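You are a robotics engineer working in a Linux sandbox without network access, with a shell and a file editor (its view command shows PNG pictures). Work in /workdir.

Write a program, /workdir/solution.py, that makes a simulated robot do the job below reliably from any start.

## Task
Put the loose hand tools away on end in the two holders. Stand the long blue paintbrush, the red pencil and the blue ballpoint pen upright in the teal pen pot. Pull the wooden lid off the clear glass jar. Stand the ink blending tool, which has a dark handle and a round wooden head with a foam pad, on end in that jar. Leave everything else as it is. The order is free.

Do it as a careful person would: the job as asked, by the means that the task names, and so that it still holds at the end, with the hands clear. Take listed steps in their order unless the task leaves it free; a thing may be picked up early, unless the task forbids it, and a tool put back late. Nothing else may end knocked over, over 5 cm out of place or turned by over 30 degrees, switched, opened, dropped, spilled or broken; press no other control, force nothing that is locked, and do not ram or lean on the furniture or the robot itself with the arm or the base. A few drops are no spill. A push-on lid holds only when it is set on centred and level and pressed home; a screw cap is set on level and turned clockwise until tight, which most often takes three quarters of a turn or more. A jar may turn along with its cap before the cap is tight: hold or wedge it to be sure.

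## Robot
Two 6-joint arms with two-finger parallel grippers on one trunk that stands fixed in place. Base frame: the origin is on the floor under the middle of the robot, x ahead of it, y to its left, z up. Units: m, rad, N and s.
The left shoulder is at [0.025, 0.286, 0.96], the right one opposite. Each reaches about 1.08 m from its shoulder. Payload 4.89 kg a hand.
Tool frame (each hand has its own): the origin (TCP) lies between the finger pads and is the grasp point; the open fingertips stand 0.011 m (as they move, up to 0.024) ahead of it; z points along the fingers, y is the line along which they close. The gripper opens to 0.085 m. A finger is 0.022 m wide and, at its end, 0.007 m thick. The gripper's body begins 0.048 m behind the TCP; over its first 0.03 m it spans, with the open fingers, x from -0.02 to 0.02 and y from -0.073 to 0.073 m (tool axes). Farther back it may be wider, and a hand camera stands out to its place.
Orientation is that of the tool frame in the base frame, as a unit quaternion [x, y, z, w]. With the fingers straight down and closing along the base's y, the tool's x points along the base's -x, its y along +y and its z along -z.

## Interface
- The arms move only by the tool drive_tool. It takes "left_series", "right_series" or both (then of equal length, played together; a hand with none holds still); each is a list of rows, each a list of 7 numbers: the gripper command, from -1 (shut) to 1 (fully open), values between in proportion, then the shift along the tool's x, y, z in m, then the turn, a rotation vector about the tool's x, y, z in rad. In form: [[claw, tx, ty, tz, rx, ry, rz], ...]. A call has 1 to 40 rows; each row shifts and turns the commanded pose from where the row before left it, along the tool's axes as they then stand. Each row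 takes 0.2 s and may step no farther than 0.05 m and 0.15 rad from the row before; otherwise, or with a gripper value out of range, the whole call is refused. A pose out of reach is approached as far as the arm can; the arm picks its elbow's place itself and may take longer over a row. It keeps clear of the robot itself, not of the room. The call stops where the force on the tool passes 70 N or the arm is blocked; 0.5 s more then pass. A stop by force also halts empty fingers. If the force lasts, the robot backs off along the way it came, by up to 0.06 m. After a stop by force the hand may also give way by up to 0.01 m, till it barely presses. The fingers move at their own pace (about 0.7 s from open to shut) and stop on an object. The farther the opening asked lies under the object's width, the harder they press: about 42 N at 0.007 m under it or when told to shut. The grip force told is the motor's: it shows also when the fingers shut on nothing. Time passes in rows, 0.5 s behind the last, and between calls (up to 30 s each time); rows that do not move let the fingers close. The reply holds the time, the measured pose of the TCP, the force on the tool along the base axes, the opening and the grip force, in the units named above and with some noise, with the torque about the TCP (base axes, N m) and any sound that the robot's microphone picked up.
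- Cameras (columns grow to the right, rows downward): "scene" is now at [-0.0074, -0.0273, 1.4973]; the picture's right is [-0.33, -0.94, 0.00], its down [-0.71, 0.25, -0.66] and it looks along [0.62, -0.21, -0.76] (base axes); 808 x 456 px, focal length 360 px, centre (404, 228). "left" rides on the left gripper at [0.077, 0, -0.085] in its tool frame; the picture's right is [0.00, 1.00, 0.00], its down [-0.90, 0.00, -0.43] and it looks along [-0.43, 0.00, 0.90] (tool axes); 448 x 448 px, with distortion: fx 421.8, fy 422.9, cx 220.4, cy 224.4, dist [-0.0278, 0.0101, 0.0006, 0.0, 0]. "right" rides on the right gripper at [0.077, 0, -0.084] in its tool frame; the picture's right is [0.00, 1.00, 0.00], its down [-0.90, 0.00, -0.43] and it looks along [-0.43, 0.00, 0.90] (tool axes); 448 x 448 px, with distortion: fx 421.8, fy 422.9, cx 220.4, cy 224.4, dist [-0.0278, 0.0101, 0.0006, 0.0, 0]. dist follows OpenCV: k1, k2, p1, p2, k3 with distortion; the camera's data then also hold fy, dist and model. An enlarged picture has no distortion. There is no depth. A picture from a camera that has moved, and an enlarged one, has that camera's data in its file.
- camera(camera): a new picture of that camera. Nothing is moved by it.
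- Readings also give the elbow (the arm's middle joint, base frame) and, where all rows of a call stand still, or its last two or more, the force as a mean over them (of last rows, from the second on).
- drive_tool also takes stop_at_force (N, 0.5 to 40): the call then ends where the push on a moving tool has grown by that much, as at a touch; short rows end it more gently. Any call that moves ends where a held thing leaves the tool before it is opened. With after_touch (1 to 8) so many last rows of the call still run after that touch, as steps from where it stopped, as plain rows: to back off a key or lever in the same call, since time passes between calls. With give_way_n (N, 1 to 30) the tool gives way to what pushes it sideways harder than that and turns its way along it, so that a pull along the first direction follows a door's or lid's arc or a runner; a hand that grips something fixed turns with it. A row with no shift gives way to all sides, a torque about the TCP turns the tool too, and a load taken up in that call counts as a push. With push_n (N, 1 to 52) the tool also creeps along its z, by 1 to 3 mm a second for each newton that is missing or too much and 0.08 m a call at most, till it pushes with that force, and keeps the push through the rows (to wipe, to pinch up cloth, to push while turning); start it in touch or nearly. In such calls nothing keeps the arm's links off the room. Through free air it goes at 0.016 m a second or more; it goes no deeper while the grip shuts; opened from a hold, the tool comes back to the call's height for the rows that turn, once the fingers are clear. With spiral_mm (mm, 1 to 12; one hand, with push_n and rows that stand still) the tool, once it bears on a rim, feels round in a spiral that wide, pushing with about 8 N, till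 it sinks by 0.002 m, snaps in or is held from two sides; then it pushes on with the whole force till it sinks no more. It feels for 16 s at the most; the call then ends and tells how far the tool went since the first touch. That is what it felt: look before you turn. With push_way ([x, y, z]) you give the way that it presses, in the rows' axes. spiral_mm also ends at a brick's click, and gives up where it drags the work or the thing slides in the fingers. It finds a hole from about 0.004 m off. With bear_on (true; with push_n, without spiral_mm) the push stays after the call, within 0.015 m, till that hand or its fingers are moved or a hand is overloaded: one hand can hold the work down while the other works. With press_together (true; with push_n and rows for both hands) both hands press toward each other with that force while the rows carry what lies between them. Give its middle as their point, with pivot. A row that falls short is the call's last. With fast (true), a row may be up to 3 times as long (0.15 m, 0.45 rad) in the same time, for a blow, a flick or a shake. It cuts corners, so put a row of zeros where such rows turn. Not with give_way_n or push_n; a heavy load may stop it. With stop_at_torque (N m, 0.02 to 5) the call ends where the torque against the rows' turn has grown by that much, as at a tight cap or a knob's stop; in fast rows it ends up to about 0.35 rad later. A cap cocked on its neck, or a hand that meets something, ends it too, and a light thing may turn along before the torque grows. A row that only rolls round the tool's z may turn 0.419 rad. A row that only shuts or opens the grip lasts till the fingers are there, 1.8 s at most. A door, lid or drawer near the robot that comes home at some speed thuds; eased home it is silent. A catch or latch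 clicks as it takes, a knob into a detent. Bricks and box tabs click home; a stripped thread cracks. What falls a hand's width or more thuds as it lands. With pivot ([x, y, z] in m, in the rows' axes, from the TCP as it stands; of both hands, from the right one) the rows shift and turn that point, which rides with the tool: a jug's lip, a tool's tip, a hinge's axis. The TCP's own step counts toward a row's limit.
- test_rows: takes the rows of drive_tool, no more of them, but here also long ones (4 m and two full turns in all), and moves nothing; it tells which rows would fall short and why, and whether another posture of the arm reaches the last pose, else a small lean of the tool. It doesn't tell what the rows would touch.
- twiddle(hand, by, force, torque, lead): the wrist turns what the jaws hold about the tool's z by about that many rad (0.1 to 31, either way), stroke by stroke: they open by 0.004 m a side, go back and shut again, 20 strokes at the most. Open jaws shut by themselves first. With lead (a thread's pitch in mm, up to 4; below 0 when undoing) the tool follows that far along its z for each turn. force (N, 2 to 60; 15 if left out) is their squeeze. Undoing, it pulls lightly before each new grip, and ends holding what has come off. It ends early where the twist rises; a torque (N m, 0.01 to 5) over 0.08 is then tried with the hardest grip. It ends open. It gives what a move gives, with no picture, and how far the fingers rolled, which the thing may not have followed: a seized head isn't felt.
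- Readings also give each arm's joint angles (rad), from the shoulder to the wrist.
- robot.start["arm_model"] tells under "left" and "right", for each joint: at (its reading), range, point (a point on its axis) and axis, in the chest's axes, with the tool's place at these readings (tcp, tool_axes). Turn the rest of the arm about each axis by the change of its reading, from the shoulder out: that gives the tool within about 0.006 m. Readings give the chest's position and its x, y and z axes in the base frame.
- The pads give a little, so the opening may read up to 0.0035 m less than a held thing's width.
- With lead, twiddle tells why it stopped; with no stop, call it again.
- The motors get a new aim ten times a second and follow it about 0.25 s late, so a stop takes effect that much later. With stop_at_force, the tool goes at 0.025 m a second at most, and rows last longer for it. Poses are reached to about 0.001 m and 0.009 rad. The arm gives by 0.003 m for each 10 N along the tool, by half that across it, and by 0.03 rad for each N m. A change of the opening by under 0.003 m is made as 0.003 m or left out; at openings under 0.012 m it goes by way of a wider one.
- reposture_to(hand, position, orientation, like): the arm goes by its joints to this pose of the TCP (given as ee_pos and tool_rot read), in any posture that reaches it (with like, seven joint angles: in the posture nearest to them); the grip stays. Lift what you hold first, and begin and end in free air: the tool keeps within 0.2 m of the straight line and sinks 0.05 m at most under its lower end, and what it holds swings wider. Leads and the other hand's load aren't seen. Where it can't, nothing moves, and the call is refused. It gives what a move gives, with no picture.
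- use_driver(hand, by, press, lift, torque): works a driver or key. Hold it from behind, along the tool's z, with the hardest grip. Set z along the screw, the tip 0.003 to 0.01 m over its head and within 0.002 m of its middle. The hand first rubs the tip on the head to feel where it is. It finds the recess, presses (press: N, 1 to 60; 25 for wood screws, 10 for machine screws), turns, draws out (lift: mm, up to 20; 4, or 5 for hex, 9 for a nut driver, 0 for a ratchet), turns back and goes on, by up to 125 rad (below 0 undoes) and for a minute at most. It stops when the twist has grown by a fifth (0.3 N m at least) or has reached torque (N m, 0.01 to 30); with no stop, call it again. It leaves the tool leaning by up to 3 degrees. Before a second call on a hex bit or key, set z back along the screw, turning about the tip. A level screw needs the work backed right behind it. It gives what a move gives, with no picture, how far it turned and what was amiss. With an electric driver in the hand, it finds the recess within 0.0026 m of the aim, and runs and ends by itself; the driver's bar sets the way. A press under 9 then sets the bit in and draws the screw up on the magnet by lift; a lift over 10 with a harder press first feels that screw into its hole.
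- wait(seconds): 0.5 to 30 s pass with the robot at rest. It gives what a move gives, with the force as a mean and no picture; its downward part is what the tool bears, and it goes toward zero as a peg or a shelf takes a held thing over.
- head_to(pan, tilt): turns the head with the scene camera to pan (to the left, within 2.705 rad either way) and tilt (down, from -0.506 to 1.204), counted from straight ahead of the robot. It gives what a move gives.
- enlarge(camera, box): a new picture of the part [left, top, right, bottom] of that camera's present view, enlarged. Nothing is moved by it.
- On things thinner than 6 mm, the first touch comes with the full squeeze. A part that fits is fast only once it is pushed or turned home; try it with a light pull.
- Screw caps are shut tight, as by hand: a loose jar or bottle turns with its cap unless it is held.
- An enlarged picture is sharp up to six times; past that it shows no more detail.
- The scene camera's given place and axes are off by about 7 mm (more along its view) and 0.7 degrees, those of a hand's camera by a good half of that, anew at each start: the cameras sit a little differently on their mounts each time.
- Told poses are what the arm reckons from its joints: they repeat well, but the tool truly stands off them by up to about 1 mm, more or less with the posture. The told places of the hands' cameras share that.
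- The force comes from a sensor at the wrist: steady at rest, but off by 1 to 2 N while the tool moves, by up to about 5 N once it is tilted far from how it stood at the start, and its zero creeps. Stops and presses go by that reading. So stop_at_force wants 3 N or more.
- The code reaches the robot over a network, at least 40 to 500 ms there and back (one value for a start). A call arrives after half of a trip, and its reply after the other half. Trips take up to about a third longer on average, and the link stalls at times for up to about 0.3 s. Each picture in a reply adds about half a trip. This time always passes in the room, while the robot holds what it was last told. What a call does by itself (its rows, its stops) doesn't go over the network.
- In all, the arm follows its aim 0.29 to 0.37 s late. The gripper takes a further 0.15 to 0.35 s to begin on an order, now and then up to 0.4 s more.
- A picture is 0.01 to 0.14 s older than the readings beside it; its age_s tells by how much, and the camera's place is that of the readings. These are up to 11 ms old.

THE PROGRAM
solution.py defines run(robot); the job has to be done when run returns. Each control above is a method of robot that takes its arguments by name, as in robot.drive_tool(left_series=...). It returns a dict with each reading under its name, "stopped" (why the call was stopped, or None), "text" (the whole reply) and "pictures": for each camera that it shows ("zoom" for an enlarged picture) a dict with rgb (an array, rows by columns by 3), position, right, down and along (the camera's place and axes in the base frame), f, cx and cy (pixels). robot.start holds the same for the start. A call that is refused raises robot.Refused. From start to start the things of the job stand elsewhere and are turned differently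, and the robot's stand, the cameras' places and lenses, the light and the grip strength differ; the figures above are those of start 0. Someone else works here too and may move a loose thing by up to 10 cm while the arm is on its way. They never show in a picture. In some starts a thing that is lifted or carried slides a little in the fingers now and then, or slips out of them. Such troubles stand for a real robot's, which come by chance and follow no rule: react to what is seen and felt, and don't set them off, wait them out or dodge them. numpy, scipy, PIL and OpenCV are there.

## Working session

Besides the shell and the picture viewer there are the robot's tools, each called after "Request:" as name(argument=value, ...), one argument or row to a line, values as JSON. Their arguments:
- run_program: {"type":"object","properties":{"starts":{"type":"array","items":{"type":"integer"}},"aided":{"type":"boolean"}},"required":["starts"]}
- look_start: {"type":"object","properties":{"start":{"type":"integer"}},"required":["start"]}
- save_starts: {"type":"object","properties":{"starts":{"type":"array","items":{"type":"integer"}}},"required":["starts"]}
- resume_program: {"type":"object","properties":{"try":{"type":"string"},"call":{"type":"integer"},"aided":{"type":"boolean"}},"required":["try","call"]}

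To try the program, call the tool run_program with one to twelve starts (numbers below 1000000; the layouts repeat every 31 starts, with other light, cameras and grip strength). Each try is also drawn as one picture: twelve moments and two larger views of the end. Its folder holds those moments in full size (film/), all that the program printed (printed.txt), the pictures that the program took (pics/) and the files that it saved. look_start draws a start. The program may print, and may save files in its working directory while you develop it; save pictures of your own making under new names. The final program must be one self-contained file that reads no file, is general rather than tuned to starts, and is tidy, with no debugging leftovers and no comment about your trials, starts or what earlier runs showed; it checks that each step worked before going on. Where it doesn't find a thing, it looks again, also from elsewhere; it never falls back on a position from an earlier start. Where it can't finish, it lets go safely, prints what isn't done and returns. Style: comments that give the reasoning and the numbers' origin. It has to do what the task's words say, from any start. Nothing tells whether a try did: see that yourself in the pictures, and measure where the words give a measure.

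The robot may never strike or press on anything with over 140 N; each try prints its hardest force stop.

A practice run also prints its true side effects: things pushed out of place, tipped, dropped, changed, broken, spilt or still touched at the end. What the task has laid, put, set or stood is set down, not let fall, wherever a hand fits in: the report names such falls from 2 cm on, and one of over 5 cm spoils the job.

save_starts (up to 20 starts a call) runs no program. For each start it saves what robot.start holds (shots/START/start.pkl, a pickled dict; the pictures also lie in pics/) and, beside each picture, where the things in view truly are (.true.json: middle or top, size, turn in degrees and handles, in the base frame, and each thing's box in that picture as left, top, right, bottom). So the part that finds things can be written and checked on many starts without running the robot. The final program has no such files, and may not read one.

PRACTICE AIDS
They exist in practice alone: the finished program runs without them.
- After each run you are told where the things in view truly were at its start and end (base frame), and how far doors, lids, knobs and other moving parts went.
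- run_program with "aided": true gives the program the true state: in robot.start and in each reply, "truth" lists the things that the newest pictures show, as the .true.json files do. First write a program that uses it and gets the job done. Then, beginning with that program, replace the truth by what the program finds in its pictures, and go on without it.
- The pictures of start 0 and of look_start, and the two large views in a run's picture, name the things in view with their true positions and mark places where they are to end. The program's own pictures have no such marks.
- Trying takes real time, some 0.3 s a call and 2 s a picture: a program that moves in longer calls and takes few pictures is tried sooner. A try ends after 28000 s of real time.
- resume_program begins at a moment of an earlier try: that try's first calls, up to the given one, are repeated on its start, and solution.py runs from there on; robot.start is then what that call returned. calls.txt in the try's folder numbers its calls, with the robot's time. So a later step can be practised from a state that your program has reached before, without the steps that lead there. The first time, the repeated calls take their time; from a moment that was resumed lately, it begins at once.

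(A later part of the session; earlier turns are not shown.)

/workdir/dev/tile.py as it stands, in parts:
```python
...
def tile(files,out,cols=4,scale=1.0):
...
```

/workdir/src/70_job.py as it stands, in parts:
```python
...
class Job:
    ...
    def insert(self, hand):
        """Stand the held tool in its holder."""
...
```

Request:
run_program(
  starts=[494,495,496,497,498,499,500,501,502,503,504,505],
)

```text
start 494: the program ran to its end; ended at 1086 s after 439 calls; force stops 0; side effects: none; picture: runs/042_start494/film.png
truly, at the start (base frame, m): art brush middle [0.842, 0.181, 0.765], turned 57.0 degrees; teal pen pot middle [0.862, -0.051, 0.809], turned 82.0 degrees; pencil middle [0.683, 0.199, 0.764], turned 50.0 degrees; pen middle [0.693, -0.295, 0.765], turned 99.0 degrees; glass storage jar middle [0.781, -0.216, 0.807], turned 101.0 degrees; ink blending tool middle [0.794, 0.36, 0.775], turned -90.0 degrees; lid middle [0.781, -0.216, 0.857], turned 101.0 degrees
truly, at the end (base frame, m): art brush middle [0.856, -0.09, 0.875], turned -118.0 degrees; teal pen pot middle [0.861, -0.054, 0.809], turned 83.0 degrees; pencil middle [0.83, -0.054, 0.849], turned 180.0 degrees; pen middle [0.875, -0.031, 0.834], turned -115.0 degrees; glass storage jar middle [0.781, -0.216, 0.807], turned 102.0 degrees; ink blending tool middle [0.782, -0.21, 0.805], turned -126.0 degrees
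truly, parts that move: bottom page margin turns from -150 (shut) to 150 (open) degrees: 0 at the start, 0 to 0 on the way, 0 at the end; press crank turns from 0 (shut) to 360 (open) degrees: 0 at the start, 0 to 0 on the way, 0 at the end; lower page margin turns from -150 (shut) to 150 (open) degrees: -0 at the start, -0 to -0 on the way, -0 at the end; embossing folder lid turns from 0 (shut) to 78 (open) degrees: -0 at the start, -0 to -0 on the way, -0 at the end; press bed slides from 0 (shut) to 165 (open) mm: 0 at the start, 0 to 0 on the way, 0 at the end
Could not stand the pencil in the pot: the left arm was stopped: stopped in row 25 (left hand): the held thing left the tool; the commanded pose is now the measured one
The job is done.

start 495: the program ran to its end; ended at 955 s after 435 calls; force stops 0; side effects: none; picture: runs/042_start495/film.png
truly, at the start (base frame, m): art brush middle [0.858, 0.214, 0.765], turned -121.0 degrees; teal pen pot middle [0.683, -0.081, 0.809], turned 63.0 degrees; pencil middle [0.735, 0.223, 0.764], turned 85.0 degrees; pen middle [0.793, -0.397, 0.765], turned 109.0 degrees; glass storage jar middle [0.869, 0.002, 0.807], turned 77.0 degrees; ink blending tool middle [0.794, 0.36, 0.775], turned -90.0 degrees
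truly, at the end (base frame, m): art brush middle [0.683, -0.12, 0.876], turned -98.0 degrees; teal pen pot middle [0.683, -0.084, 0.809], turned 63.0 degrees; pencil middle [0.656, -0.069, 0.849], turned 149.0 degrees; pen middle [0.706, -0.071, 0.834], turned -155.0 degrees; glass storage jar middle [0.868, 0.006, 0.807], turned 78.0 degrees; ink blending tool middle [0.866, 0.009, 0.805], turned -141.0 degrees
truly, parts that move: bottom page margin turns from -150 (shut) to 150 (open) degrees: 0 at the start, 0 to 0 on the way, 0 at the end; lower page margin turns from -150 (shut) to 150 (open) degrees: -0 at the start, -0 to -0 on the way, -0 at the end; embossing folder lid turns from 0 (shut) to 78 (open) degrees: -0 at the start, -0 to -0 on the way, -0 at the end; press bed slides from 0 (shut) to 165 (open) mm: 0 at the start, 0 to 0 on the way, 0 at the end; press crank turns from 0 (shut) to 360 (open) degrees: 0 at the start, 0 to 0 on the way, 0 at the end
The job is done.

start 496: the program ran to its end; ended at 861 s after 389 calls; force stops 0; side effects: none; picture: runs/042_start496/film.png
truly, at the start (base frame, m): art brush middle [0.757, 0.169, 0.765], turned 50.0 degrees; teal pen pot middle [0.813, -0.047, 0.809], turned 179.0 degrees; pencil middle [0.659, -0.019, 0.764], turned 116.0 degrees; pen middle [0.683, -0.549, 0.765], turned -156.0 degrees; glass storage jar middle [0.718, -0.233, 0.807], turned -22.0 degrees; ink blending tool middle [0.744, 0.31, 0.775], turned -90.0 degrees; lid middle [0.718, -0.233, 0.857], turned -22.0 degrees
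truly, at the end (base frame, m): art brush middle [0.812, -0.084, 0.876], turned -78.0 degrees; teal pen pot middle [0.813, -0.049, 0.809], turned 179.0 degrees; pencil middle [0.782, -0.049, 0.849], turned 178.0 degrees; pen middle [0.811, -0.023, 0.834], turned -88.0 degrees; glass storage jar middle [0.718, -0.234, 0.807], turned -22.0 degrees; ink blending tool middle [0.72, -0.228, 0.805], turned -126.0 degrees
truly, parts that move: press crank turns from 0 (shut) to 360 (open) degrees: 0 at the start, 0 to 0 on the way, 0 at the end; bottom page margin turns from -150 (shut) to 150 (open) degrees: 0 at the start, 0 to 0 on the way, 0 at the end; lower page margin turns from -150 (shut) to 150 (open) degrees: -0 at the start, -0 to -0 on the way, -0 at the end; embossing folder lid turns from 0 (shut) to 78 (open) degrees: -0 at the start, -0 to -0 on the way, -0 at the end; press bed slides from 0 (shut) to 165 (open) mm: 0 at the start, 0 to 0 on the way, 0 at the end
The job is done.

start 497: the program ran to its end; ended at 900 s after 432 calls; force stops 0; side effects: none; picture: runs/042_start497/film.png
truly, at the start (base frame, m): art brush middle [0.75, 0.115, 0.765], turned 89.0 degrees; teal pen pot middle [0.78, -0.102, 0.809], turned 58.0 degrees; pencil middle [0.845, 0.076, 0.764], turned -61.0 degrees; pen middle [0.845, -0.439, 0.765], turned -41.0 degrees; glass storage jar middle [0.747, -0.263, 0.807], turned 40.0 degrees; ink blending tool middle [0.794, 0.31, 0.775], turned -90.0 degrees; lid middle [0.747, -0.263, 0.857], turned 40.0 degrees
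truly, at the end (base frame, m): art brush middle [0.778, -0.138, 0.876], turned -92.0 degrees; teal pen pot middle [0.78, -0.104, 0.809], turned 58.0 degrees; pencil middle [0.752, -0.09, 0.849], turned 147.0 degrees; pen middle [0.804, -0.091, 0.834], turned -155.0 degrees; glass storage jar middle [0.747, -0.263, 0.807], turned 40.0 degrees; ink blending tool middle [0.745, -0.265, 0.805], turned 39.0 degrees; lid middle [0.706, 0.449, 0.773], turned 40.0 degrees
truly, parts that move: press crank turns from 0 (shut) to 360 (open) degrees: 0 at the start, 0 to 0 on the way, 0 at the end; leaf tape end turns from -70 (shut) to 70 (open) degrees: 0 at the start, 0 to 0 on the way, 0 at the end; bottom page margin turns from -150 (shut) to 150 (open) degrees: 0 at the start, 0 to 0 on the way, 0 at the end; lower page margin turns from -150 (shut) to 150 (open) degrees: -0 at the start, -0 to -0 on the way, -0 at the end; embossing folder lid turns from 0 (shut) to 78 (open) degrees: -0 at the start, -0 to -0 on the way, -0 at the end; press bed slides from 0 (shut) to 165 (open) mm: 0 at the start, 0 to 0 on the way, 0 at the end
Could not stand the pencil in the pot: the pencil is not in the left hand
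The job is done.

start 498: the program ran to its end; ended at 833 s after 407 calls; force stops 0; side effects: none; picture: runs/042_start498/film.png
truly, at the start (base frame, m): art brush middle [0.851, 0.032, 0.765], turned -142.0 degrees; teal pen pot middle [0.925, -0.108, 0.809], turned -10.0 degrees; pencil middle [0.753, 0.205, 0.764], turned -114.0 degrees; pen middle [0.798, -0.549, 0.765], turned 53.0 degrees; glass storage jar middle [0.749, -0.158, 0.807], turned 81.0 degrees; ink blending tool middle [0.844, 0.31, 0.775], turned -90.0 degrees; lid middle [0.749, -0.158, 0.857], turned 81.0 degrees
truly, at the end (base frame, m): art brush middle [0.925, -0.146, 0.875], turned -80.0 degrees; teal pen pot middle [0.925, -0.11, 0.809], turned -11.0 degrees; pencil middle [0.951, -0.095, 0.849], turned 30.0 degrees; pen middle [0.911, -0.086, 0.834], turned -61.0 degrees; glass storage jar middle [0.748, -0.158, 0.807], turned 82.0 degrees; ink blending tool middle [0.747, -0.155, 0.805], turned -171.0 degrees
truly, parts that move: press crank turns from 0 (shut) to 360 (open) degrees: 0 at the start, 0 to 0 on the way, 0 at the end; embossing folder lid turns from 0 (shut) to 78 (open) degrees: -0 at the start, -0 to -0 on the way, -0 at the end; bottom page margin turns from -150 (shut) to 150 (open) degrees: 0 at the start, 0 to 0 on the way, 0 at the end; lower page margin turns from -150 (shut) to 150 (open) degrees: -0 at the start, -0 to -0 on the way, -0 at the end; press bed slides from 0 (shut) to 165 (open) mm: 0 at the start, 0 to 0 on the way, 0 at the end
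Could not stand the pen in the pot: the pen is not in the right hand
The job is done.

start 499: the program ran to its end; ended at 1089 s after 451 calls; force stops 0; side effects: none; picture: runs/042_start499/film.png
truly, at the start (base frame, m): art brush middle [0.87, 0.013, 0.765], turned 89.0 degrees; teal pen pot middle [0.704, -0.039, 0.809], turned -159.0 degrees; pencil middle [0.679, 0.199, 0.764], turned 124.0 degrees; pen middle [0.852, -0.376, 0.765], turned 38.0 degrees; glass storage jar middle [0.7, -0.436, 0.807], turned 179.0 degrees; ink blending tool middle [0.794, 0.31, 0.775], turned -90.0 degrees; lid middle [0.7, -0.436, 0.857], turned 179.0 degrees; brown card offcut middle [0.919, -0.536, 0.76], turned -90.0 degrees
truly, at the end (base frame, m): art brush middle [0.705, -0.078, 0.876], turned -93.0 degrees; teal pen pot middle [0.704, -0.043, 0.809], turned -160.0 degrees; pencil middle [0.735, -0.044, 0.849], turned -5.0 degrees; pen middle [0.689, -0.02, 0.834], turned -66.0 degrees; glass storage jar middle [0.701, -0.437, 0.807], turned -180.0 degrees; ink blending tool middle [0.701, -0.432, 0.805], turned -125.0 degrees; lid middle [0.834, -0.54, 0.773], turned 179.0 degrees
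truly, parts that move: press crank turns from 0 (shut) to 360 (open) degrees: 0 at the start, 0 to 0 on the way, 0 at the end; bottom page margin turns from -150 (shut) to 150 (open) degrees: 0 at the start, 0 to 0 on the way, 0 at the end; lower page margin turns from -150 (shut) to 150 (open) degrees: -0 at the start, -0 to -0 on the way, -0 at the end; leaf tape end turns from -70 (shut) to 70 (open) degrees: 0 at the start, 0 to 0 on the way, 0 at the end; embossing folder lid turns from 0 (shut) to 78 (open) degrees: -0 at the start, -0 to -0 on the way, -0 at the end; press bed slides from 0 (shut) to 165 (open) mm: 0 at the start, 0 to 0 on the way, 0 at the end
Could not put the jar back in its place: the right hand did not get round the jar
The job is done.

start 500: the program ran to its end; ended at 914 s after 416 calls; force stops 0; side effects: none; picture: runs/042_start500/film.png
truly, at the start (base frame, m): art brush middle [0.791, 0.031, 0.765], turned 11.0 degrees; teal pen pot middle [0.868, -0.162, 0.809], turned 104.0 degrees; pencil middle [0.691, 0.163, 0.764], turned -32.0 degrees; pen middle [0.806, -0.541, 0.765], turned 179.0 degrees; glass storage jar middle [0.866, -0.303, 0.807], turned -145.0 degrees; ink blending tool middle [0.794, 0.31, 0.775], turned -90.0 degrees
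truly, at the end (base frame, m): art brush middle [0.868, -0.199, 0.876], turned -84.0 degrees; teal pen pot middle [0.868, -0.165, 0.809], turned 104.0 degrees; pencil middle [0.895, -0.151, 0.848], turned 41.0 degrees; pen middle [0.846, -0.151, 0.834], turned -32.0 degrees; glass storage jar middle [0.864, -0.303, 0.807], turned -145.0 degrees; ink blending tool middle [0.866, -0.303, 0.805], turned 99.0 degrees; lid middle [0.717, -0.391, 0.773], turned -145.0 degrees
truly, parts that move: bottom page margin turns from -150 (shut) to 150 (open) degrees: 0 at the start, 0 to 0 on the way, 0 at the end; lower page margin turns from -150 (shut) to 150 (open) degrees: -0 at the start, -0 to -0 on the way, -0 at the end; embossing folder lid turns from 0 (shut) to 78 (open) degrees: -0 at the start, -0 to -0 on the way, -0 at the end; press bed slides from 0 (shut) to 165 (open) mm: 0 at the start, 0 to 0 on the way, 0 at the end; press crank turns from 0 (shut) to 360 (open) degrees: 0 at the start, 0 to 0 on the way, 0 at the end
The job is done.

start 501: the program ran to its end; ended at 838 s after 405 calls; force stops 0; side effects: none; picture: runs/042_start501/film.png
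truly, at the start (base frame, m): art brush middle [0.852, -0.088, 0.765], turned -94.0 degrees; teal pen pot middle [0.676, -0.195, 0.809], turned 147.0 degrees; pencil middle [0.701, 0.115, 0.764], turned 63.0 degrees; pen middle [0.661, -0.509, 0.765], turned -74.0 degrees; glass storage jar middle [0.783, -0.075, 0.807], turned -94.0 degrees; ink blending tool middle [0.794, 0.26, 0.775], turned -90.0 degrees; lid middle [0.783, -0.075, 0.857], turned -94.0 degrees
truly, at the end (base frame, m): art brush middle [0.677, -0.232, 0.876], turned -78.0 degrees; teal pen pot middle [0.676, -0.196, 0.809], turned 146.0 degrees; pencil middle [0.703, -0.182, 0.849], turned 26.0 degrees; pen middle [0.662, -0.172, 0.834], turned -61.0 degrees; glass storage jar middle [0.783, -0.075, 0.807], turned -94.0 degrees; ink blending tool middle [0.784, -0.072, 0.805], turned -110.0 degrees
truly, parts that move: embossing folder lid turns from 0 (shut) to 78 (open) degrees: -0 at the start, -0 to -0 on the way, -0 at the end; press bed slides from 0 (shut) to 165 (open) mm: 0 at the start, 0 to 0 on the way, 0 at the end; press crank turns from 0 (shut) to 360 (open) degrees: 0 at the start, 0 to 0 on the way, 0 at the end; bottom page margin turns from -150 (shut) to 150 (open) degrees: 0 at the start, 0 to 0 on the way, 0 at the end; lower page margin turns from -150 (shut) to 150 (open) degrees: -0 at the start, -0 to -0 on the way, -0 at the end
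The job is done.

start 502: the program ran to its end; ended at 862 s after 431 calls; force stops 0; side effects: none; picture: runs/042_start502/film.png
truly, at the start (base frame, m): art brush middle [0.704, 0.375, 0.765], turned -87.0 degrees; teal pen pot middle [0.862, -0.033, 0.809], turned 99.0 degrees; pencil middle [0.683, 0.016, 0.764], turned 55.0 degrees; pen middle [0.751, -0.408, 0.765], turned 132.0 degrees; glass storage jar middle [0.668, -0.261, 0.807], turned -175.0 degrees; ink blending tool middle [0.794, 0.36, 0.775], turned -90.0 degrees; lid middle [0.668, -0.261, 0.857], turned -175.0 degrees
truly, at the end (base frame, m): art brush middle [0.861, -0.068, 0.876], turned -82.0 degrees; teal pen pot middle [0.862, -0.034, 0.809], turned 99.0 degrees; pencil middle [0.889, -0.019, 0.849], turned 27.0 degrees; pen middle [0.837, -0.021, 0.834], turned -31.0 degrees; glass storage jar middle [0.668, -0.261, 0.807], turned -175.0 degrees; ink blending tool middle [0.666, -0.263, 0.805], turned 100.0 degrees
truly, parts that move: bottom page margin turns from -150 (shut) to 150 (open) degrees: 0 at the start, 0 to 0 on the way, 0 at the end; lower page margin turns from -150 (shut) to 150 (open) degrees: -0 at the start, -0 to -0 on the way, -0 at the end; embossing folder lid turns from 0 (shut) to 78 (open) degrees: -0 at the start, -0 to -0 on the way, -0 at the end; press bed slides from 0 (shut) to 165 (open) mm: 0 at the start, 0 to 0 on the way, 0 at the end; press crank turns from 0 (shut) to 360 (open) degrees: 0 at the start, 0 to 0 on the way, 0 at the end
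Could not stand the paintbrush in the pot: the paintbrush is not where it was
The job is done.

start 503: the program ran to its end; ended at 904 s after 388 calls; force stops 0; side effects: none; picture: runs/042_start503/film.png
truly, at the start (base frame, m): art brush middle [0.756, 0.038, 0.765], turned 175.0 degrees; teal pen pot middle [0.862, -0.036, 0.809], turned -102.0 degrees; pencil middle [0.789, 0.094, 0.764], turned -15.0 degrees; pen middle [0.78, -0.496, 0.765], turned -31.0 degrees; glass storage jar middle [0.678, -0.122, 0.807], turned -45.0 degrees; ink blending tool middle [0.794, 0.36, 0.775], turned -90.0 degrees; lid middle [0.678, -0.122, 0.857], turned -45.0 degrees
truly, at the end (base frame, m): art brush middle [0.862, -0.072, 0.875], turned -91.0 degrees; teal pen pot middle [0.862, -0.036, 0.809], turned -101.0 degrees; pencil middle [0.893, -0.036, 0.849], turned -2.0 degrees; pen middle [0.861, -0.009, 0.834], turned -90.0 degrees; glass storage jar middle [0.678, -0.122, 0.807], turned -45.0 degrees; ink blending tool middle [0.676, -0.12, 0.805], turned -171.0 degrees; lid middle [0.711, 0.239, 0.773], turned -46.0 degrees
truly, parts that move: bottom page margin turns from -150 (shut) to 150 (open) degrees: 0 at the start, 0 to 0 on the way, 0 at the end; lower page margin turns from -150 (shut) to 150 (open) degrees: -0 at the start, -0 to -0 on the way, -0 at the end; embossing folder lid turns from 0 (shut) to 78 (open) degrees: -0 at the start, -0 to -0 on the way, -0 at the end; press bed slides from 0 (shut) to 165 (open) mm: 0 at the start, 0 to 0 on the way, 0 at the end; press crank turns from 0 (shut) to 360 (open) degrees: 0 at the start, 0 to 0 on the way, 0 at the end
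The job is done.

start 504: the program ran to its end; ended at 1004 s after 493 calls; force stops 0; side effects: none; picture: runs/042_start504/film.png
truly, at the start (base frame, m): art brush middle [0.807, 0.256, 0.765], turned 3.0 degrees; teal pen pot middle [0.794, 0.045, 0.809], turned -63.0 degrees; pencil middle [0.683, 0.047, 0.764], turned 111.0 degrees; pen middle [0.747, -0.31, 0.765], turned 25.0 degrees; glass storage jar middle [0.746, -0.138, 0.807], turned -84.0 degrees; ink blending tool middle [0.744, 0.36, 0.775], turned -90.0 degrees; lid middle [0.746, -0.138, 0.857], turned -84.0 degrees
truly, at the end (base frame, m): art brush middle [0.793, 0.084, 0.876], turned 79.0 degrees; teal pen pot middle [0.794, 0.048, 0.809], turned -64.0 degrees; pencil middle [0.764, 0.048, 0.849], turned -180.0 degrees; pen middle [0.795, 0.02, 0.834], turned 84.0 degrees; glass storage jar middle [0.745, -0.138, 0.807], turned -84.0 degrees; ink blending tool middle [0.743, -0.14, 0.805], turned -155.0 degrees; lid middle [0.663, -0.24, 0.773], turned -49.0 degrees
truly, parts that move: bottom page margin turns from -150 (shut) to 150 (open) degrees: 0 at the start, 0 to 0 on the way, 0 at the end; lower page margin turns from -150 (shut) to 150 (open) degrees: -0 at the start, -0 to -0 on the way, -0 at the end; embossing folder lid turns from 0 (shut) to 78 (open) degrees: -0 at the start, -0 to -0 on the way, -0 at the end; press bed slides from 0 (shut) to 165 (open) mm: 0 at the start, 0 to 0 on the way, 0 at the end; press crank turns from 0 (shut) to 360 (open) degrees: 0 at the start, 0 to 0 on the way, 0 at the end
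Could not stand the paintbrush in the pot: the right arm was stopped: stopped in row 10 (right hand): the held thing left the tool; the commanded pose is now the measured one
Could not stand the pen in the pot: the left arm was stopped: stopped in row 5 (left hand): the held thing left the tool; the commanded pose is now the measured one
The job is done.

start 505: the program ran to its end; ended at 1069 s after 465 calls; force stops 0; side effects: none; picture: runs/042_start505/film.png
truly, at the start (base frame, m): art brush middle [0.883, 0.178, 0.765], turned -87.0 degrees; teal pen pot middle [0.695, -0.04, 0.809], turned -2.0 degrees; pencil middle [0.689, 0.211, 0.764], turned -33.0 degrees; pen middle [0.726, -0.407, 0.765], turned -108.0 degrees; glass storage jar middle [0.846, -0.17, 0.807], turned -79.0 degrees; ink blending tool middle [0.794, 0.36, 0.775], turned -90.0 degrees; lid middle [0.846, -0.17, 0.857], turned -79.0 degrees
truly, at the end (base frame, m): art brush middle [0.714, -0.074, 0.876], turned -64.0 degrees; teal pen pot middle [0.696, -0.043, 0.809], turned -2.0 degrees; pencil middle [0.665, -0.042, 0.848], turned -170.0 degrees; pen middle [0.695, -0.016, 0.834], turned -91.0 degrees; glass storage jar middle [0.848, -0.168, 0.807], turned -79.0 degrees; ink blending tool middle [0.852, -0.162, 0.805], turned -125.0 degrees; lid middle [0.713, -0.24, 0.773], turned -79.0 degrees
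truly, parts that move: bottom page margin turns from -150 (shut) to 150 (open) degrees: 0 at the start, 0 to 0 on the way, 0 at the end; lower page margin turns from -150 (shut) to 150 (open) degrees: -0 at the start, -0 to -0 on the way, -0 at the end; embossing folder lid turns from 0 (shut) to 78 (open) degrees: -0 at the start, -0 to -0 on the way, -0 at the end; press bed slides from 0 (shut) to 165 (open) mm: 0 at the start, 0 to 0 on the way, 0 at the end; press crank turns from 0 (shut) to 360 (open) degrees: 0 at the start, 0 to 0 on the way, 0 at the end
The job is done.
```

```bash
cd /workdir && ls runs/042_start499 runs/042_start499/film && cat runs/042_start499/printed.txt | head -20; cat dev/tile.py
```

```text
runs/042_start499:
calls.txt
film
film.png
pics
printed.txt
solution.py

runs/042_start499/film:
00_0s.png
01_46s.png
02_75s.png
03_120s.png
04_181s.png
05_268s.png
06_337s.png
07_472s.png
08_649s.png
09_844s.png
10_942s.png
11_1089s.png
Could not put the jar back in its place: the right hand did not get round the jar
The job is done.
import sys,cv2,numpy as np,os
def tile(files,out,cols=4,scale=1.0):
    ims=[]
    for f in files:
        im=cv2.imread(f) if isinstance(f,str) else f.copy()
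        if scale!=1: im=cv2.resize(im,None,fx=scale,fy=scale,interpolation=cv2.INTER_AREA if scale<1 else cv2.INTER_CUBIC)
        if isinstance(f,str): cv2.putText(im,os.path.basename(f)[:-4],(4,14),0,0.45,(0,255,255),1)
        ims.append(im)
    h=max(i.shape[0] for i in ims);w=max(i.shape[1] for i in ims)
    rows=(len(ims)+cols-1)//cols
    M=np.zeros((rows*h,cols*w,3),np.uint8)
    for k,i in enumerate(ims): M[k//cols*h:k//cols*h+i.shape[0],k%cols*w:k%cols*w+i.shape[1]]=i
    cv2.imwrite(out,M)
if __name__=='__main__':
    tile(sys.argv[4:],sys.argv[1],int(sys.argv[2]),float(sys.argv[3]))
```

View /workdir/runs/042_start499/film.png

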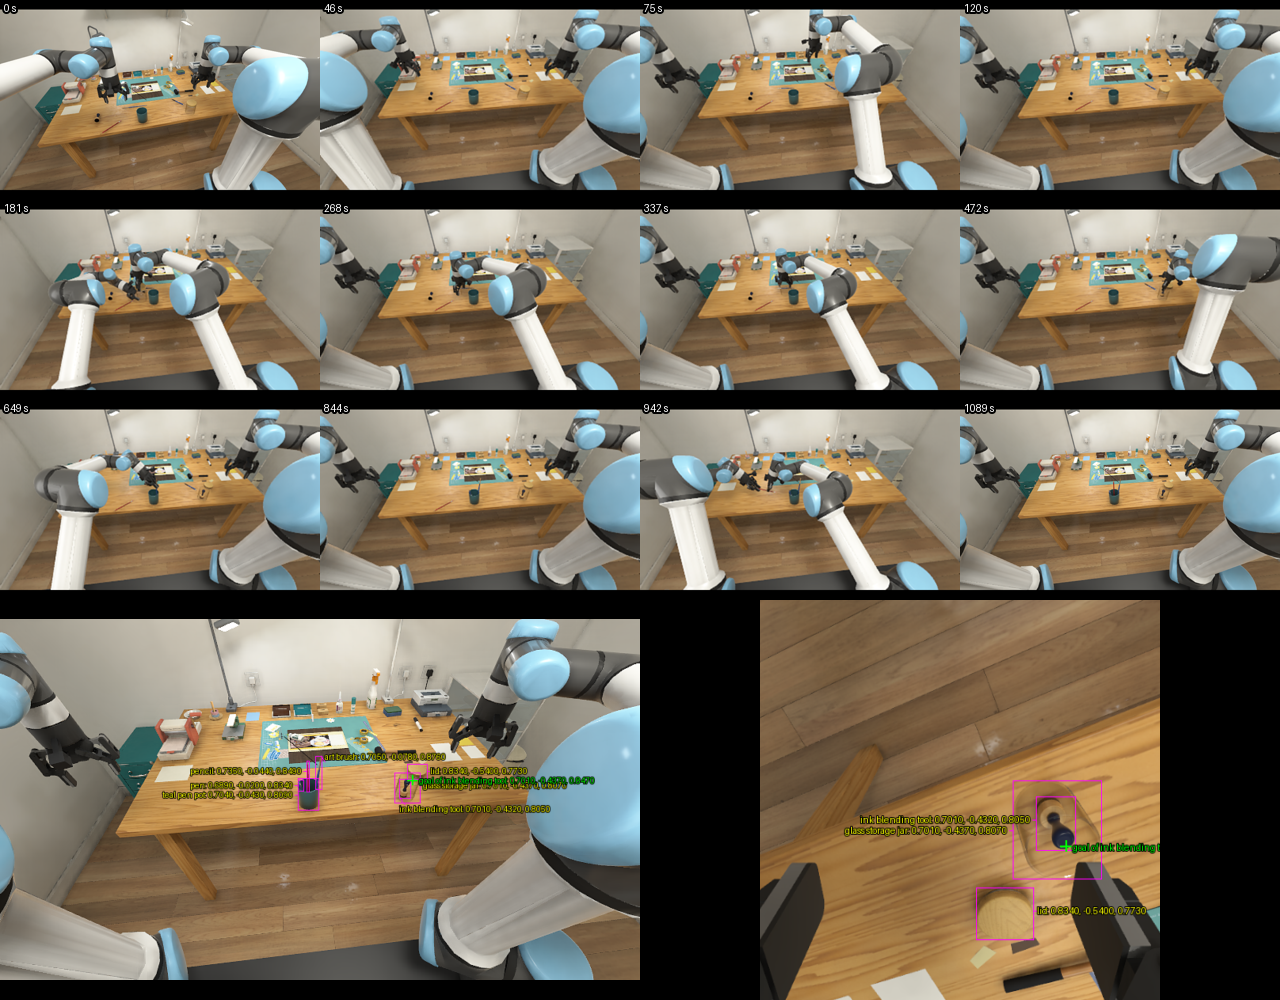

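```bash
cd /workdir && python - <<'E'
import cv2,glob,numpy as np,sys
sys.path.insert(0,'dev')
from tile import tile
ims=[]
for d in sorted(glob.glob('runs/042_*')):
    f=sorted(glob.glob(d+'/film/*.png'))[-1]
    im=cv2.imread(f); h,w=im.shape[:2]
    c=im[int(h*.28):int(h*.68),int(w*.28):int(w*.78)]
    c=cv2.resize(c,(480,216),interpolation=cv2.INTER_CUBIC)
    cv2.putText(c,d[-3:],(4,14),0,0.5,(0,255,255),1)
    ims.append(c)
tile(ims,'view/end042.png',3)
E
grep -n "did not get round" -B32 -A25 src/70_job.py | sed -n 1,110p
```

```text
27-        if self.rig.pose(hand)[2, 3] - pose[2, 3] > window:
28-            raise Trouble(f"the {hand} hand met something too soon on its way down")
29-
30-    def expect_grip(self, hand, width, what):
31-        """The pads give by up to 0.0035 m, and a tapered thing is gripped a little off its place."""
32-        if abs(self.rig.width(hand) - width) > min(0.006, 0.7 * width):
33-            raise Trouble(f"the {what} is not in the {hand} hand")
34-
35-    def release(self, hand, opening):
36-        self.rig.grip(hand, opening)
37-        self.rig.load[hand] = EMPTY
38-        self.held.pop(hand, None)
39-
40-    def hold(self, hand, tool, held):
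41-        self.held[hand] = tool, held
42-        self.rig.load[hand] = tool.spheres(held)
43-
44-    # ----- The jar
45-
46-    def enclose(self, hand, pose, run):
47-        """Slide the open fingers over the jar along their length, and grip.
48-
49-        They clear it by only 0.0025 m a side. If one touches, the hand tries a little to the side.
50-        """
51-        for aside in (0, 0.002, -0.002, 0.004, -0.004):
52-            goal = shifted(pose, aside * pose[:3, 1])
53-            self.rig.glide(hand, backed(goal, run))
54-            if not self.rig.feel(hand, goal, run):
55-                self.rig.grip(hand, 0)
56-                self.expect_grip(hand, 2 * CAN_RADIUS, "jar")
57-                return
58-            self.rig.glide(hand, backed(goal, run))
59:        raise Trouble(f"the {hand} hand did not get round the jar")
60-
61-    def take_jar(self, hand, grip):
62-        """Grip the jar or its lid from above. Returns the wrist's force from before."""
63-        planned = self.room.cans["jar"].centre
64-        self.rig.asked[hand] = FULL_OPENING
65-        self.rig.travel(hand, backed(grip, 0.085))
66-        seen = self.eyes.spot_can([self.eyes.snap(hand)], "jar", planned, 0.03)
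67-        if seen is None or flat_distance(seen, planned) > 0.015:
68-            raise Trouble("the jar is not where it was")
69-        shift = seen - planned
70-        empty = self.rig.force(hand)
71-        self.enclose(hand, shifted(grip, shift), 0.032 if self.room.jar_is_open() else 0.023)
72-        return empty
73-
74-    def carry_jar(self, hand, way):
75-        """Carry the gripped jar low along a way and stand it at its end."""
76-        start, can = self.rig.pose(hand), self.room.cans["jar"]
77-        stations = [shifted(start, point - can.centre + LIFT * UP) for point in [can.centre, *way[1:]]]
78-        self.eyes.confirm(hand, stations[-1], ["jar"])
79-        try:
80-            self.rig.glide(hand, stations[0], 0.1)
81-            path = np.concatenate([straight(a, b) for a, b in zip(stations, stations[1:])])
82-            if self.rig.follow(hand, path, 0.35):
83-                raise Trouble("carrying the jar was stopped")
84-            self.set_down(hand, shifted(stations[-1], -LIFT * UP), LIFT - 0.002)
```

View /workdir/view/end042.png

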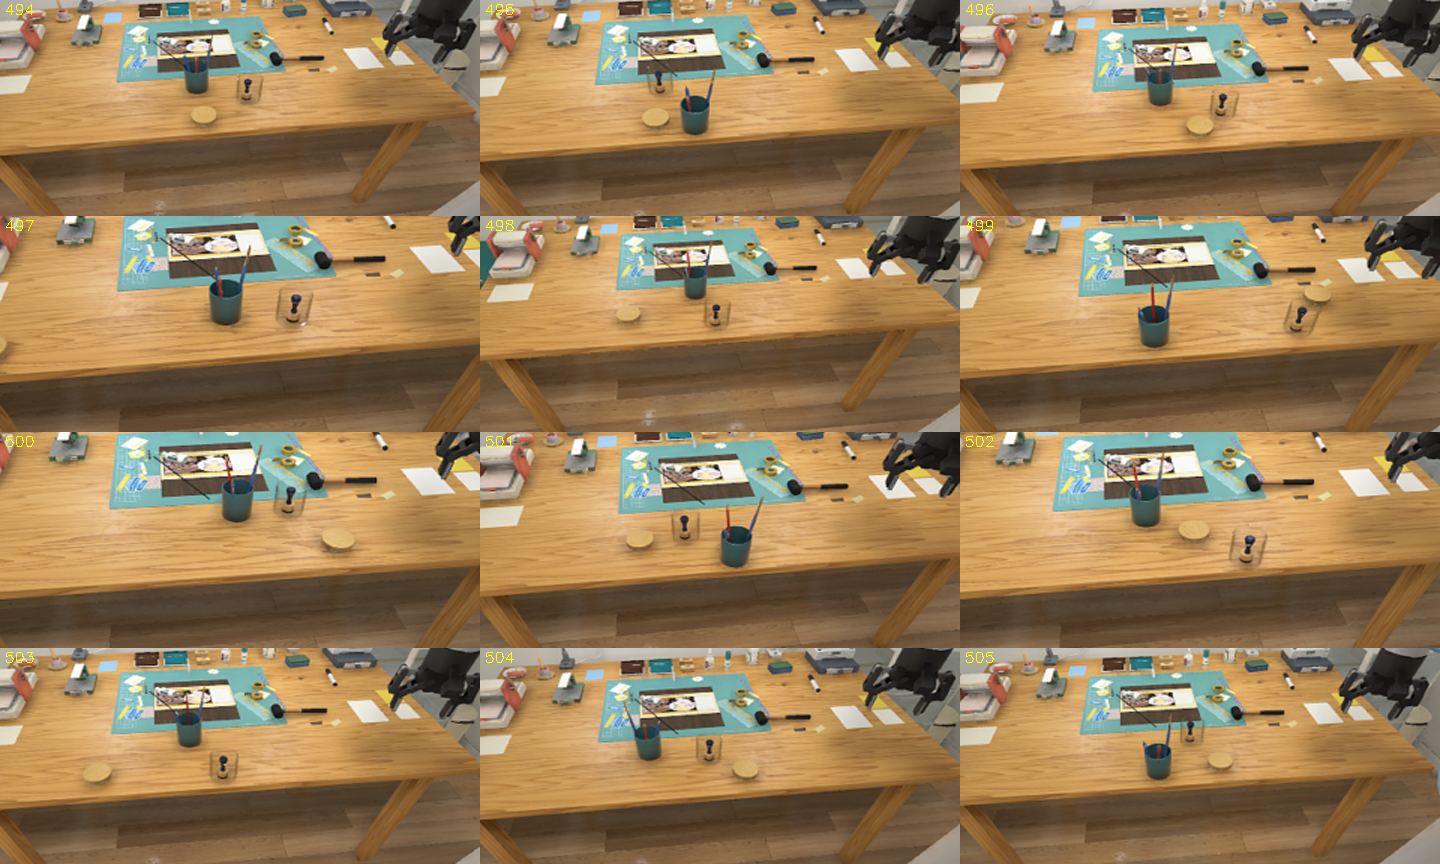

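```bash
cd /workdir && cut -c1-200 runs/042_start499/calls.txt | grep -n -i "stop" | head -60
```

```text
(no output)
```

```bash
cd /workdir && cat src/70_job.py
```

```text
# ---------------------------------------------------------------------------------------------
# The job.
# ---------------------------------------------------------------------------------------------

class Job:
    """Surveys the table, does the next step that is still open, and so on until none is left."""

    MOST_TRIES = 7          # of one step
    SURVEY, LAST_LOOK = "survey the table", "take a last look at the holders"

    def __init__(self, robot):
        self.room = Room()
        self.rig = Rig(robot, self.room)
        self.planner = Planner(self.rig)
        self.eyes = Eyes(self.rig, self.planner)
        self.held = {}              # by hand: the tool in it and its line in the hand's frame
        self.jar_home = None        # where the jar stood, as long as it has been carried off
        self.checked = False        # whether both holders were looked at since the last step

    # ----- Small moves

    def set_down(self, hand, pose, window):
        """Lower the hand until it touches, which has to be within a window round this pose."""
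        touched = self.rig.feel(hand, shifted(pose, -window * UP), 2 * window)
        if not touched:
            raise Trouble(f"the {hand} hand met nothing on its way down")
        if self.rig.pose(hand)[2, 3] - pose[2, 3] > window:
            raise Trouble(f"the {hand} hand met something too soon on its way down")

    def expect_grip(self, hand, width, what):
        """The pads give by up to 0.0035 m, and a tapered thing is gripped a little off its place."""
        if abs(self.rig.width(hand) - width) > min(0.006, 0.7 * width):
            raise Trouble(f"the {what} is not in the {hand} hand")

    def release(self, hand, opening):
        self.rig.grip(hand, opening)
        self.rig.load[hand] = EMPTY
        self.held.pop(hand, None)

    def hold(self, hand, tool, held):
        self.held[hand] = tool, held
        self.rig.load[hand] = tool.spheres(held)

    # ----- The jar

    def enclose(self, hand, pose, run):
        """Slide the open fingers over the jar along their length, and grip.

        They clear it by only 0.0025 m a side. If one touches, the hand tries a little to the side.
        """
        for aside in (0, 0.002, -0.002, 0.004, -0.004):
            goal = shifted(pose, aside * pose[:3, 1])
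            self.rig.glide(hand, backed(goal, run))
            if not self.rig.feel(hand, goal, run):
                self.rig.grip(hand, 0)
                self.expect_grip(hand, 2 * CAN_RADIUS, "jar")
                return
            self.rig.glide(hand, backed(goal, run))
        raise Trouble(f"the {hand} hand did not get round the jar")

    def take_jar(self, hand, grip):
        """Grip the jar or its lid from above. Returns the wrist's force from before."""
        planned = self.room.cans["jar"].centre
        self.rig.asked[hand] = FULL_OPENING
        self.rig.travel(hand, backed(grip, 0.085))
        seen = self.eyes.spot_can([self.eyes.snap(hand)], "jar", planned, 0.03)
        if seen is None or flat_distance(seen, planned) > 0.015:
            raise Trouble("the jar is not where it was")
        shift = seen - planned
        empty = self.rig.force(hand)
        self.enclose(hand, shifted(grip, shift), 0.032 if self.room.jar_is_open() else 0.023)
        return empty

    def carry_jar(self, hand, way):
        """Carry the gripped jar low along a way and stand it at its end."""
        start, can = self.rig.pose(hand), self.room.cans["jar"]
        stations = [shifted(start, point - can.centre + LIFT * UP) for point in [can.centre, *way[1:]]]
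        self.eyes.confirm(hand, stations[-1], ["jar"])
        try:
            self.rig.glide(hand, stations[0], 0.1)
            path = np.concatenate([straight(a, b) for a, b in zip(stations, stations[1:])])
            if self.rig.follow(hand, path, 0.35):
                raise Trouble("carrying the jar was stopped")
            self.set_down(hand, shifted(stations[-1], -LIFT * UP), LIFT - 0.002)
            self.expect_grip(hand, 2 * CAN_RADIUS, "jar")
        finally:
            self.room.put_can("jar", can.centre + self.rig.pose(hand)[:3, 3] - start[:3, 3], can.bore < 0)

    def open_jar(self):
        rig, room = self.rig, self.room
        self.eyes.inspect("jar")
        self.rig.park_both()
        if room.jar_is_open():
            return
        plan = self.planner.opening()
        if plan is None:
            raise Trouble("the hands cannot both get at the jar")
        top, side = plan.top_hand, OTHER[plan.top_hand]
        empty = self.take_jar(top, plan.grip)
        if len(plan.way) > 1:
            if self.jar_home is None:
                self.jar_home = room.cans["jar"].centre
            self.carry_jar(top, plan.way)
        centre = room.cans["jar"].centre
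        side_grip = shifted(plan.side, centre - plan.way[-1])
        rig.asked[side] = FULL_OPENING
        rig.travel(side, backed(side_grip, SIDE_RUN))
        self.enclose(side, side_grip, 0.045)

        grip = rig.pose(top)
        self.eyes.lid_pulled = True
        rig.glide(top, shifted(grip, PULL * UP), 0.08)
        self.expect_grip(top, 2 * CAN_RADIUS, "lid")
        self.release(side, FULL_OPENING)
        rig.glide(side, backed(rig.pose(side), SIDE_RUN))
        # The lid weighs 0.5 N, and 3.3 N with the jar hanging from it.
        if empty[2] - rig.force(top)[2] > 1.9:
            raise Trouble("the lid did not come off")
        room.put_can("jar", centre)
        rig.park(side)
        self.lay_lid(top, grip, plan.way)

    def lay_lid(self, hand, grip, way):
        """`grip` is the pose in which the hand held the lid on the jar. The jar's way back stays free."""
        rig, centre = self.rig, self.room.cans["jar"].centre
        middle = centre + (HEIGHT["closed jar"] - HEIGHT["lid"] / 2) * UP
        ring = to_local(grip, middle + (CAN_RADIUS - HEIGHT["lid"] / 2) * heading(circle(8)))
        rig.load[hand] = np.column_stack([ring, np.full(len(ring), HEIGHT["lid"] / 2)])
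        home = [] if self.jar_home is None else [self.jar_home]
        # The lid crosses at the height of the pull, above both cans. If one of them turns out to
        # have been moved, the lid's place is chosen anew.
        for _ in range(3):
            rest = self.planner.lid_rest(hand, grip, centre, home + way + [centre])
            if rest is None:
                raise Trouble("there is no place for the lid")
            rig.travel(hand, shifted(rest, (LID_DROP + PULL) * UP), 0.5, low=True)
            with contextlib.suppress(Trouble):
                self.eyes.confirm(hand, rest)
                break
        self.set_down(hand, rest, 0.012)
        self.expect_grip(hand, 2 * CAN_RADIUS, "lid")
        self.room.put_can("lid", to_base(rig.pose(hand), ring.mean(0)))
        self.release(hand, FULL_OPENING)
        rig.glide(hand, backed(rig.pose(hand), 0.05))

    def return_jar(self):
        self.eyes.inspect("jar")
        self.rig.park_both()
        if flat_distance(self.room.cans["jar"].centre, self.jar_home) > 0.02:
            plan = self.planner.jar_move(self.room.cans["jar"].centre, self.jar_home)
            if plan is None:
                raise Trouble("there is no way back for the jar")
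            hand, grip, way = plan
            self.take_jar(hand, grip)
            self.carry_jar(hand, way)
            self.release(hand, FULL_OPENING)
            self.rig.glide(hand, backed(self.rig.pose(hand), 0.06))
        self.jar_home = None

    # ----- The tools

    def look_again(self, hand, tool, line):
        """The line of a tool on the table, as seen by the hand that is about to take it."""
        line, score = find_again(self.eyes.snap(hand), tool, line)
        if score < LEAST_PART_FIT:
            raise Trouble(f"the {tool.name} is not where it was")
        return line

    def pick(self, tool, pinch, onward=None):
        """Pinch a lying tool off the table and lift it. `onward` is the pose that it then goes to."""
        rig, hand, line = self.rig, pinch.hand, self.room.tools[tool.name][1]
        opening, width = working_opening(tool, pinch.along), 2 * tool.radius(pinch.along)
        rig.asked[hand] = opening
        rig.travel(hand, shifted(pick_pose(tool, line, pinch), HOVER * UP))
        self.eyes.confirm(hand, onward)
        line = self.look_again(hand, tool, line)
        pose = pick_pose(tool, line, pinch)
        rig.glide(hand, shifted(pose, (HOVER - 0.01) * UP))
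        # The table is felt for. The fingers then rise by as much as they grow in closing, and 0.001 m.
        rise = (tip_ahead(width) - tip_ahead(opening)) * np.cos(pinch.tilt) + 0.001
        self.set_down(hand, shifted(pose, -rise * UP), 0.005)
        rig.glide(hand, shifted(pose, max(rig.pose(hand)[2, 3] + rise - pose[2, 3], 0) * UP), 0.1)
        rig.grip(hand, 0)
        self.expect_grip(hand, width, tool.name)
        self.hold(hand, tool, line_to_local(pose, line))
        del self.room.tools[tool.name]
        rig.glide(hand, shifted(pose, 0.03 * UP), 0.2)
        self.expect_grip(hand, width, tool.name)

    def take(self, tool, taking, pinch=None):
        """Take a tool deep between the pads: from the other hand's pinch, or else from where it stands."""
        rig, (hand, hold, roll), giver = self.rig, taking, OTHER[taking.hand]
        line = line_to_base(rig.pose(giver), self.held[giver][1]) if pinch else self.room.tools[tool.name][1]
        opening = rig.asked[hand] = working_opening(tool, tool.grip)
        rig.travel(hand, backed(holding(line, hold, roll), TAKE_RUN))
        # A pinched tool that is still there is within a few mm of its place. This hand sees it
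        # nearly end on and could not tell that better.
        if pinch:
            self.expect_grip(giver, 2 * tool.radius(pinch.along), tool.name)
        elif tool.name not in self.room.inside(tool.holder):
            line = self.look_again(hand, tool, line)
        pose = holding(line, hold, roll)
        rig.glide(hand, backed(pose, TAKE_RUN - 0.01))
        try:
            if rig.feel(hand, pose, 0.005):
                raise Trouble(f"the fingers met something at the {tool.name}")
            rig.grip(hand, 0)
            self.expect_grip(hand, 2 * tool.radius(tool.grip), tool.name)
        except Trouble:
            rig.grip(hand, opening)
            rig.line(hand, backed(pose, TAKE_RUN), 0.2)
            raise
        self.hold(hand, tool, hold)
        if pinch:
            self.release(giver, working_opening(tool, pinch.along))
            rig.glide(giver, backed(rig.pose(giver), HOVER))
            rig.park(giver)
        else:
            clear = shifted(pose, self.planner.way_out(tool, line))
            del self.room.tools[tool.name]
            rig.glide(hand, shifted(pose, 0.005 * UP), 0.1)
            rig.glide(hand, clear, 0.2)
        self.expect_grip(hand, 2 * tool.radius(tool.grip), tool.name)

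    def grasp(self, tool):
        """Get a tool into a deep grip. Returns the hand, or None if it was only laid in a freer place."""
        line = self.room.tools[tool.name][1]
        if stands(line):
            taking = self.planner.taking(tool, line)
            if taking:
                self.take(tool, taking)
                return taking.hand
        elif plan := self.planner.handover(tool, line):
            self.pick(tool, plan.pinch, plan.offer)
            self.rig.travel(plan.pinch.hand, plan.offer, 0.6, low=True)
            self.take(tool, plan.taking, plan.pinch)
            return plan.taking.hand
        elif pinches := self.planner.pinches(tool, line):
            self.pick(tool, pinches[0][1])
            self.let_go(pinches[0][1].hand)
            return None
        raise Trouble(f"no hand can take the {tool.name}")

    def insert(self, hand):
        """Stand the held tool in its holder."""
        rig, (tool, held) = self.rig, self.held[hand]
        width = rig.width(hand)
        plan = self.planner.insertion(hand, tool, held, rig.pose(hand))
        # The tool may slide on the way, or the holder be moved: look until a look changes little.
        for _ in range(4):
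            if not np.isfinite(plan.cost):
                raise Trouble(f"the {tool.name} cannot be brought into the {tool.holder}")
            # The margin of a way covers the last 0.02 m of a slide.
            rig.travel(hand, plan.above, 0.5, [(0.02 - tool.spare) * held.axis])
            held = self.eyes.watch(hand, tool, held)
            self.hold(hand, tool, held)
            rig.park(OTHER[hand])
            plan = self.planner.insertion(hand, tool, held, rig.pose(hand), plan.choice)
            if np.isfinite(plan.cost) and len(straight(rig.pose(hand), plan.above)) < 5:
                break
        else:
            raise Trouble(f"the {tool.name} did not settle over the {tool.holder}")
        rig.glide(hand, plan.above)
        try:
            self.set_down(hand, plan.down, 0.025)
            self.expect_grip(hand, width, tool.name)
            self.eyes.confirm(hand)         # the bare table would feel the same as the holder's floor
        except Trouble:
            rig.line(hand, plan.above, 0.2)
            raise
        # The touch tells where the floor is along the tool; it is leaned about that point.
        down = shifted(plan.down, (rig.pose(hand)[2, 3] - plan.down[2, 3] + 0.0005) * UP)
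        leaned = plan.leaned @ np.linalg.inv(plan.down) @ down
        rig.glide(hand, leaned, 0.1)
        self.room.tools[tool.name] = tool, line_to_base(plan.leaned, held)
        self.release(hand, release_opening(tool))
        rig.glide(hand, shifted(leaned, (plan.away - plan.leaned)[:3, 3]), 0.15)

    def brush_needs_righting(self):
        """Whether the brush has slid in the pot, and a hand can get at it.

        The other rods reach too little over the rim to be taken again.
        """
        if BRUSH.name not in self.room.inside("pot"):
            return False
        line = self.room.tools[BRUSH.name][1]
        slid = angle_between(line.axis, UP) > 0.4       # midway between how it is left and its far rest
        return slid and self.planner.taking(BRUSH, line) is not None

    def put_away(self, tool):
        """Take a tool to its holder. If the brush slides in the pot meanwhile, it is stood anew."""
        self.eyes.inspect(tool.holder)
        self.eyes.inspect(tool.name)
        if tool.name in self.room.inside(tool.holder):
            return
        for _ in range(4):
            self.rig.park_both()
            hand = self.grasp(tool)
            if hand is None:
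                return
            self.insert(hand)
            self.rig.park(hand)
            self.eyes.check_holder(tool.holder)
            if not self.brush_needs_righting():
                return
            tool = BRUSH
            self.eyes.inspect("pot")
            self.eyes.check_holder("pot")

    # ----- The whole

    def let_go(self, hand):
        """Put down what a hand still holds, open it and draw it clear."""
        rig = self.rig
        if rig.asked[hand] == 0 and rig.width(hand) > 0.002:
            if hand in self.held:
                with contextlib.suppress(Trouble):      # failing that, it is put down where it is
                    rig.park(OTHER[hand])
                    pose = self.planner.laying(hand, *self.held[hand])
                    if pose is not None:
                        rig.travel(hand, shifted(pose, HOVER * UP), 0.5, low=True)
            pose = rig.pose(hand)
            rig.feel(hand, shifted(pose, (TABLE - pose[2, 3]) * UP), 0.0)
        if rig.asked[hand] == 0:
            self.release(hand, min(rig.width(hand) + 0.012, FULL_OPENING))
        rig.draw_clear(hand)

    def check(self):
        for holder in ("jar", "pot"):
            self.eyes.check_holder(holder)
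        self.checked = True

    def open_steps(self):
        """What is left to do, in the best order: a description, an action and whether it can be done now."""
        room, steps = self.room, []
        if self.eyes.head_shift is None:
            steps.append(("calibrate the cameras", self.eyes.align, True))
        for tool in TOOLS:
            if tool.name not in room.tools:         # hidden from the head; the arms must know to avoid it
                steps.append((f"find the {tool.name}", functools.partial(self.eyes.inspect, tool.name), True))
        if not room.jar_is_open():
            steps.append(("pull the lid off the jar", self.open_jar, True))
        if self.jar_home is not None:
            steps.append(("put the jar back in its place", self.return_jar, True))
        for tool in TOOLS:
            if tool.name not in room.inside(tool.holder):
                ready = room.jar_is_open() if tool.holder == "jar" else "pot" in room.cans
                action = functools.partial(self.put_away, tool)
                steps.append((f"stand the {tool.name} in the {tool.holder}", action, ready))
        if not self.checked:
            steps.append((self.LAST_LOOK, self.check, True))
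        return steps

    def free_hands(self):
        """Leave both hands empty and clear. The empty one goes first, so that the other has room."""
        for hand in sorted(HANDS, key=lambda hand: hand in self.held):
            try:
                self.let_go(hand)
            except (Trouble, self.rig.robot.Refused) as trouble:
                print(f"Could not free the {hand} hand: {trouble}")

    def work(self):
        tries, failures = Counter(), Counter()
        while failures[self.SURVEY] < self.MOST_TRIES:
            name = self.SURVEY
            try:
                self.rig.park_both()
                self.eyes.survey()
                steps = [step for step in self.open_steps() if step[2] and tries[step[0]] < self.MOST_TRIES]
                if not steps:
                    break
                # A step that keeps failing waits for the others, which may clear its way.
                steps.sort(key=lambda step: (step[0] == self.LAST_LOOK, failures[step[0]] // 3))
                name, action, _ = steps[0]
                tries[name] += 1
                self.planner.whim, self.checked = 0.3 * failures[name], False
                action()
            except Exception as trouble:        # whatever went wrong, no hand may be left holding on
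                print(f"Could not {name}: {trouble}")
                failures[name] += 1
                self.free_hands()
        left = [name for name, _, _ in self.open_steps()]
        print("Not done: " + "; ".join(left) if left else "The job is done.")


def run(robot):
    Job(robot).work()
```

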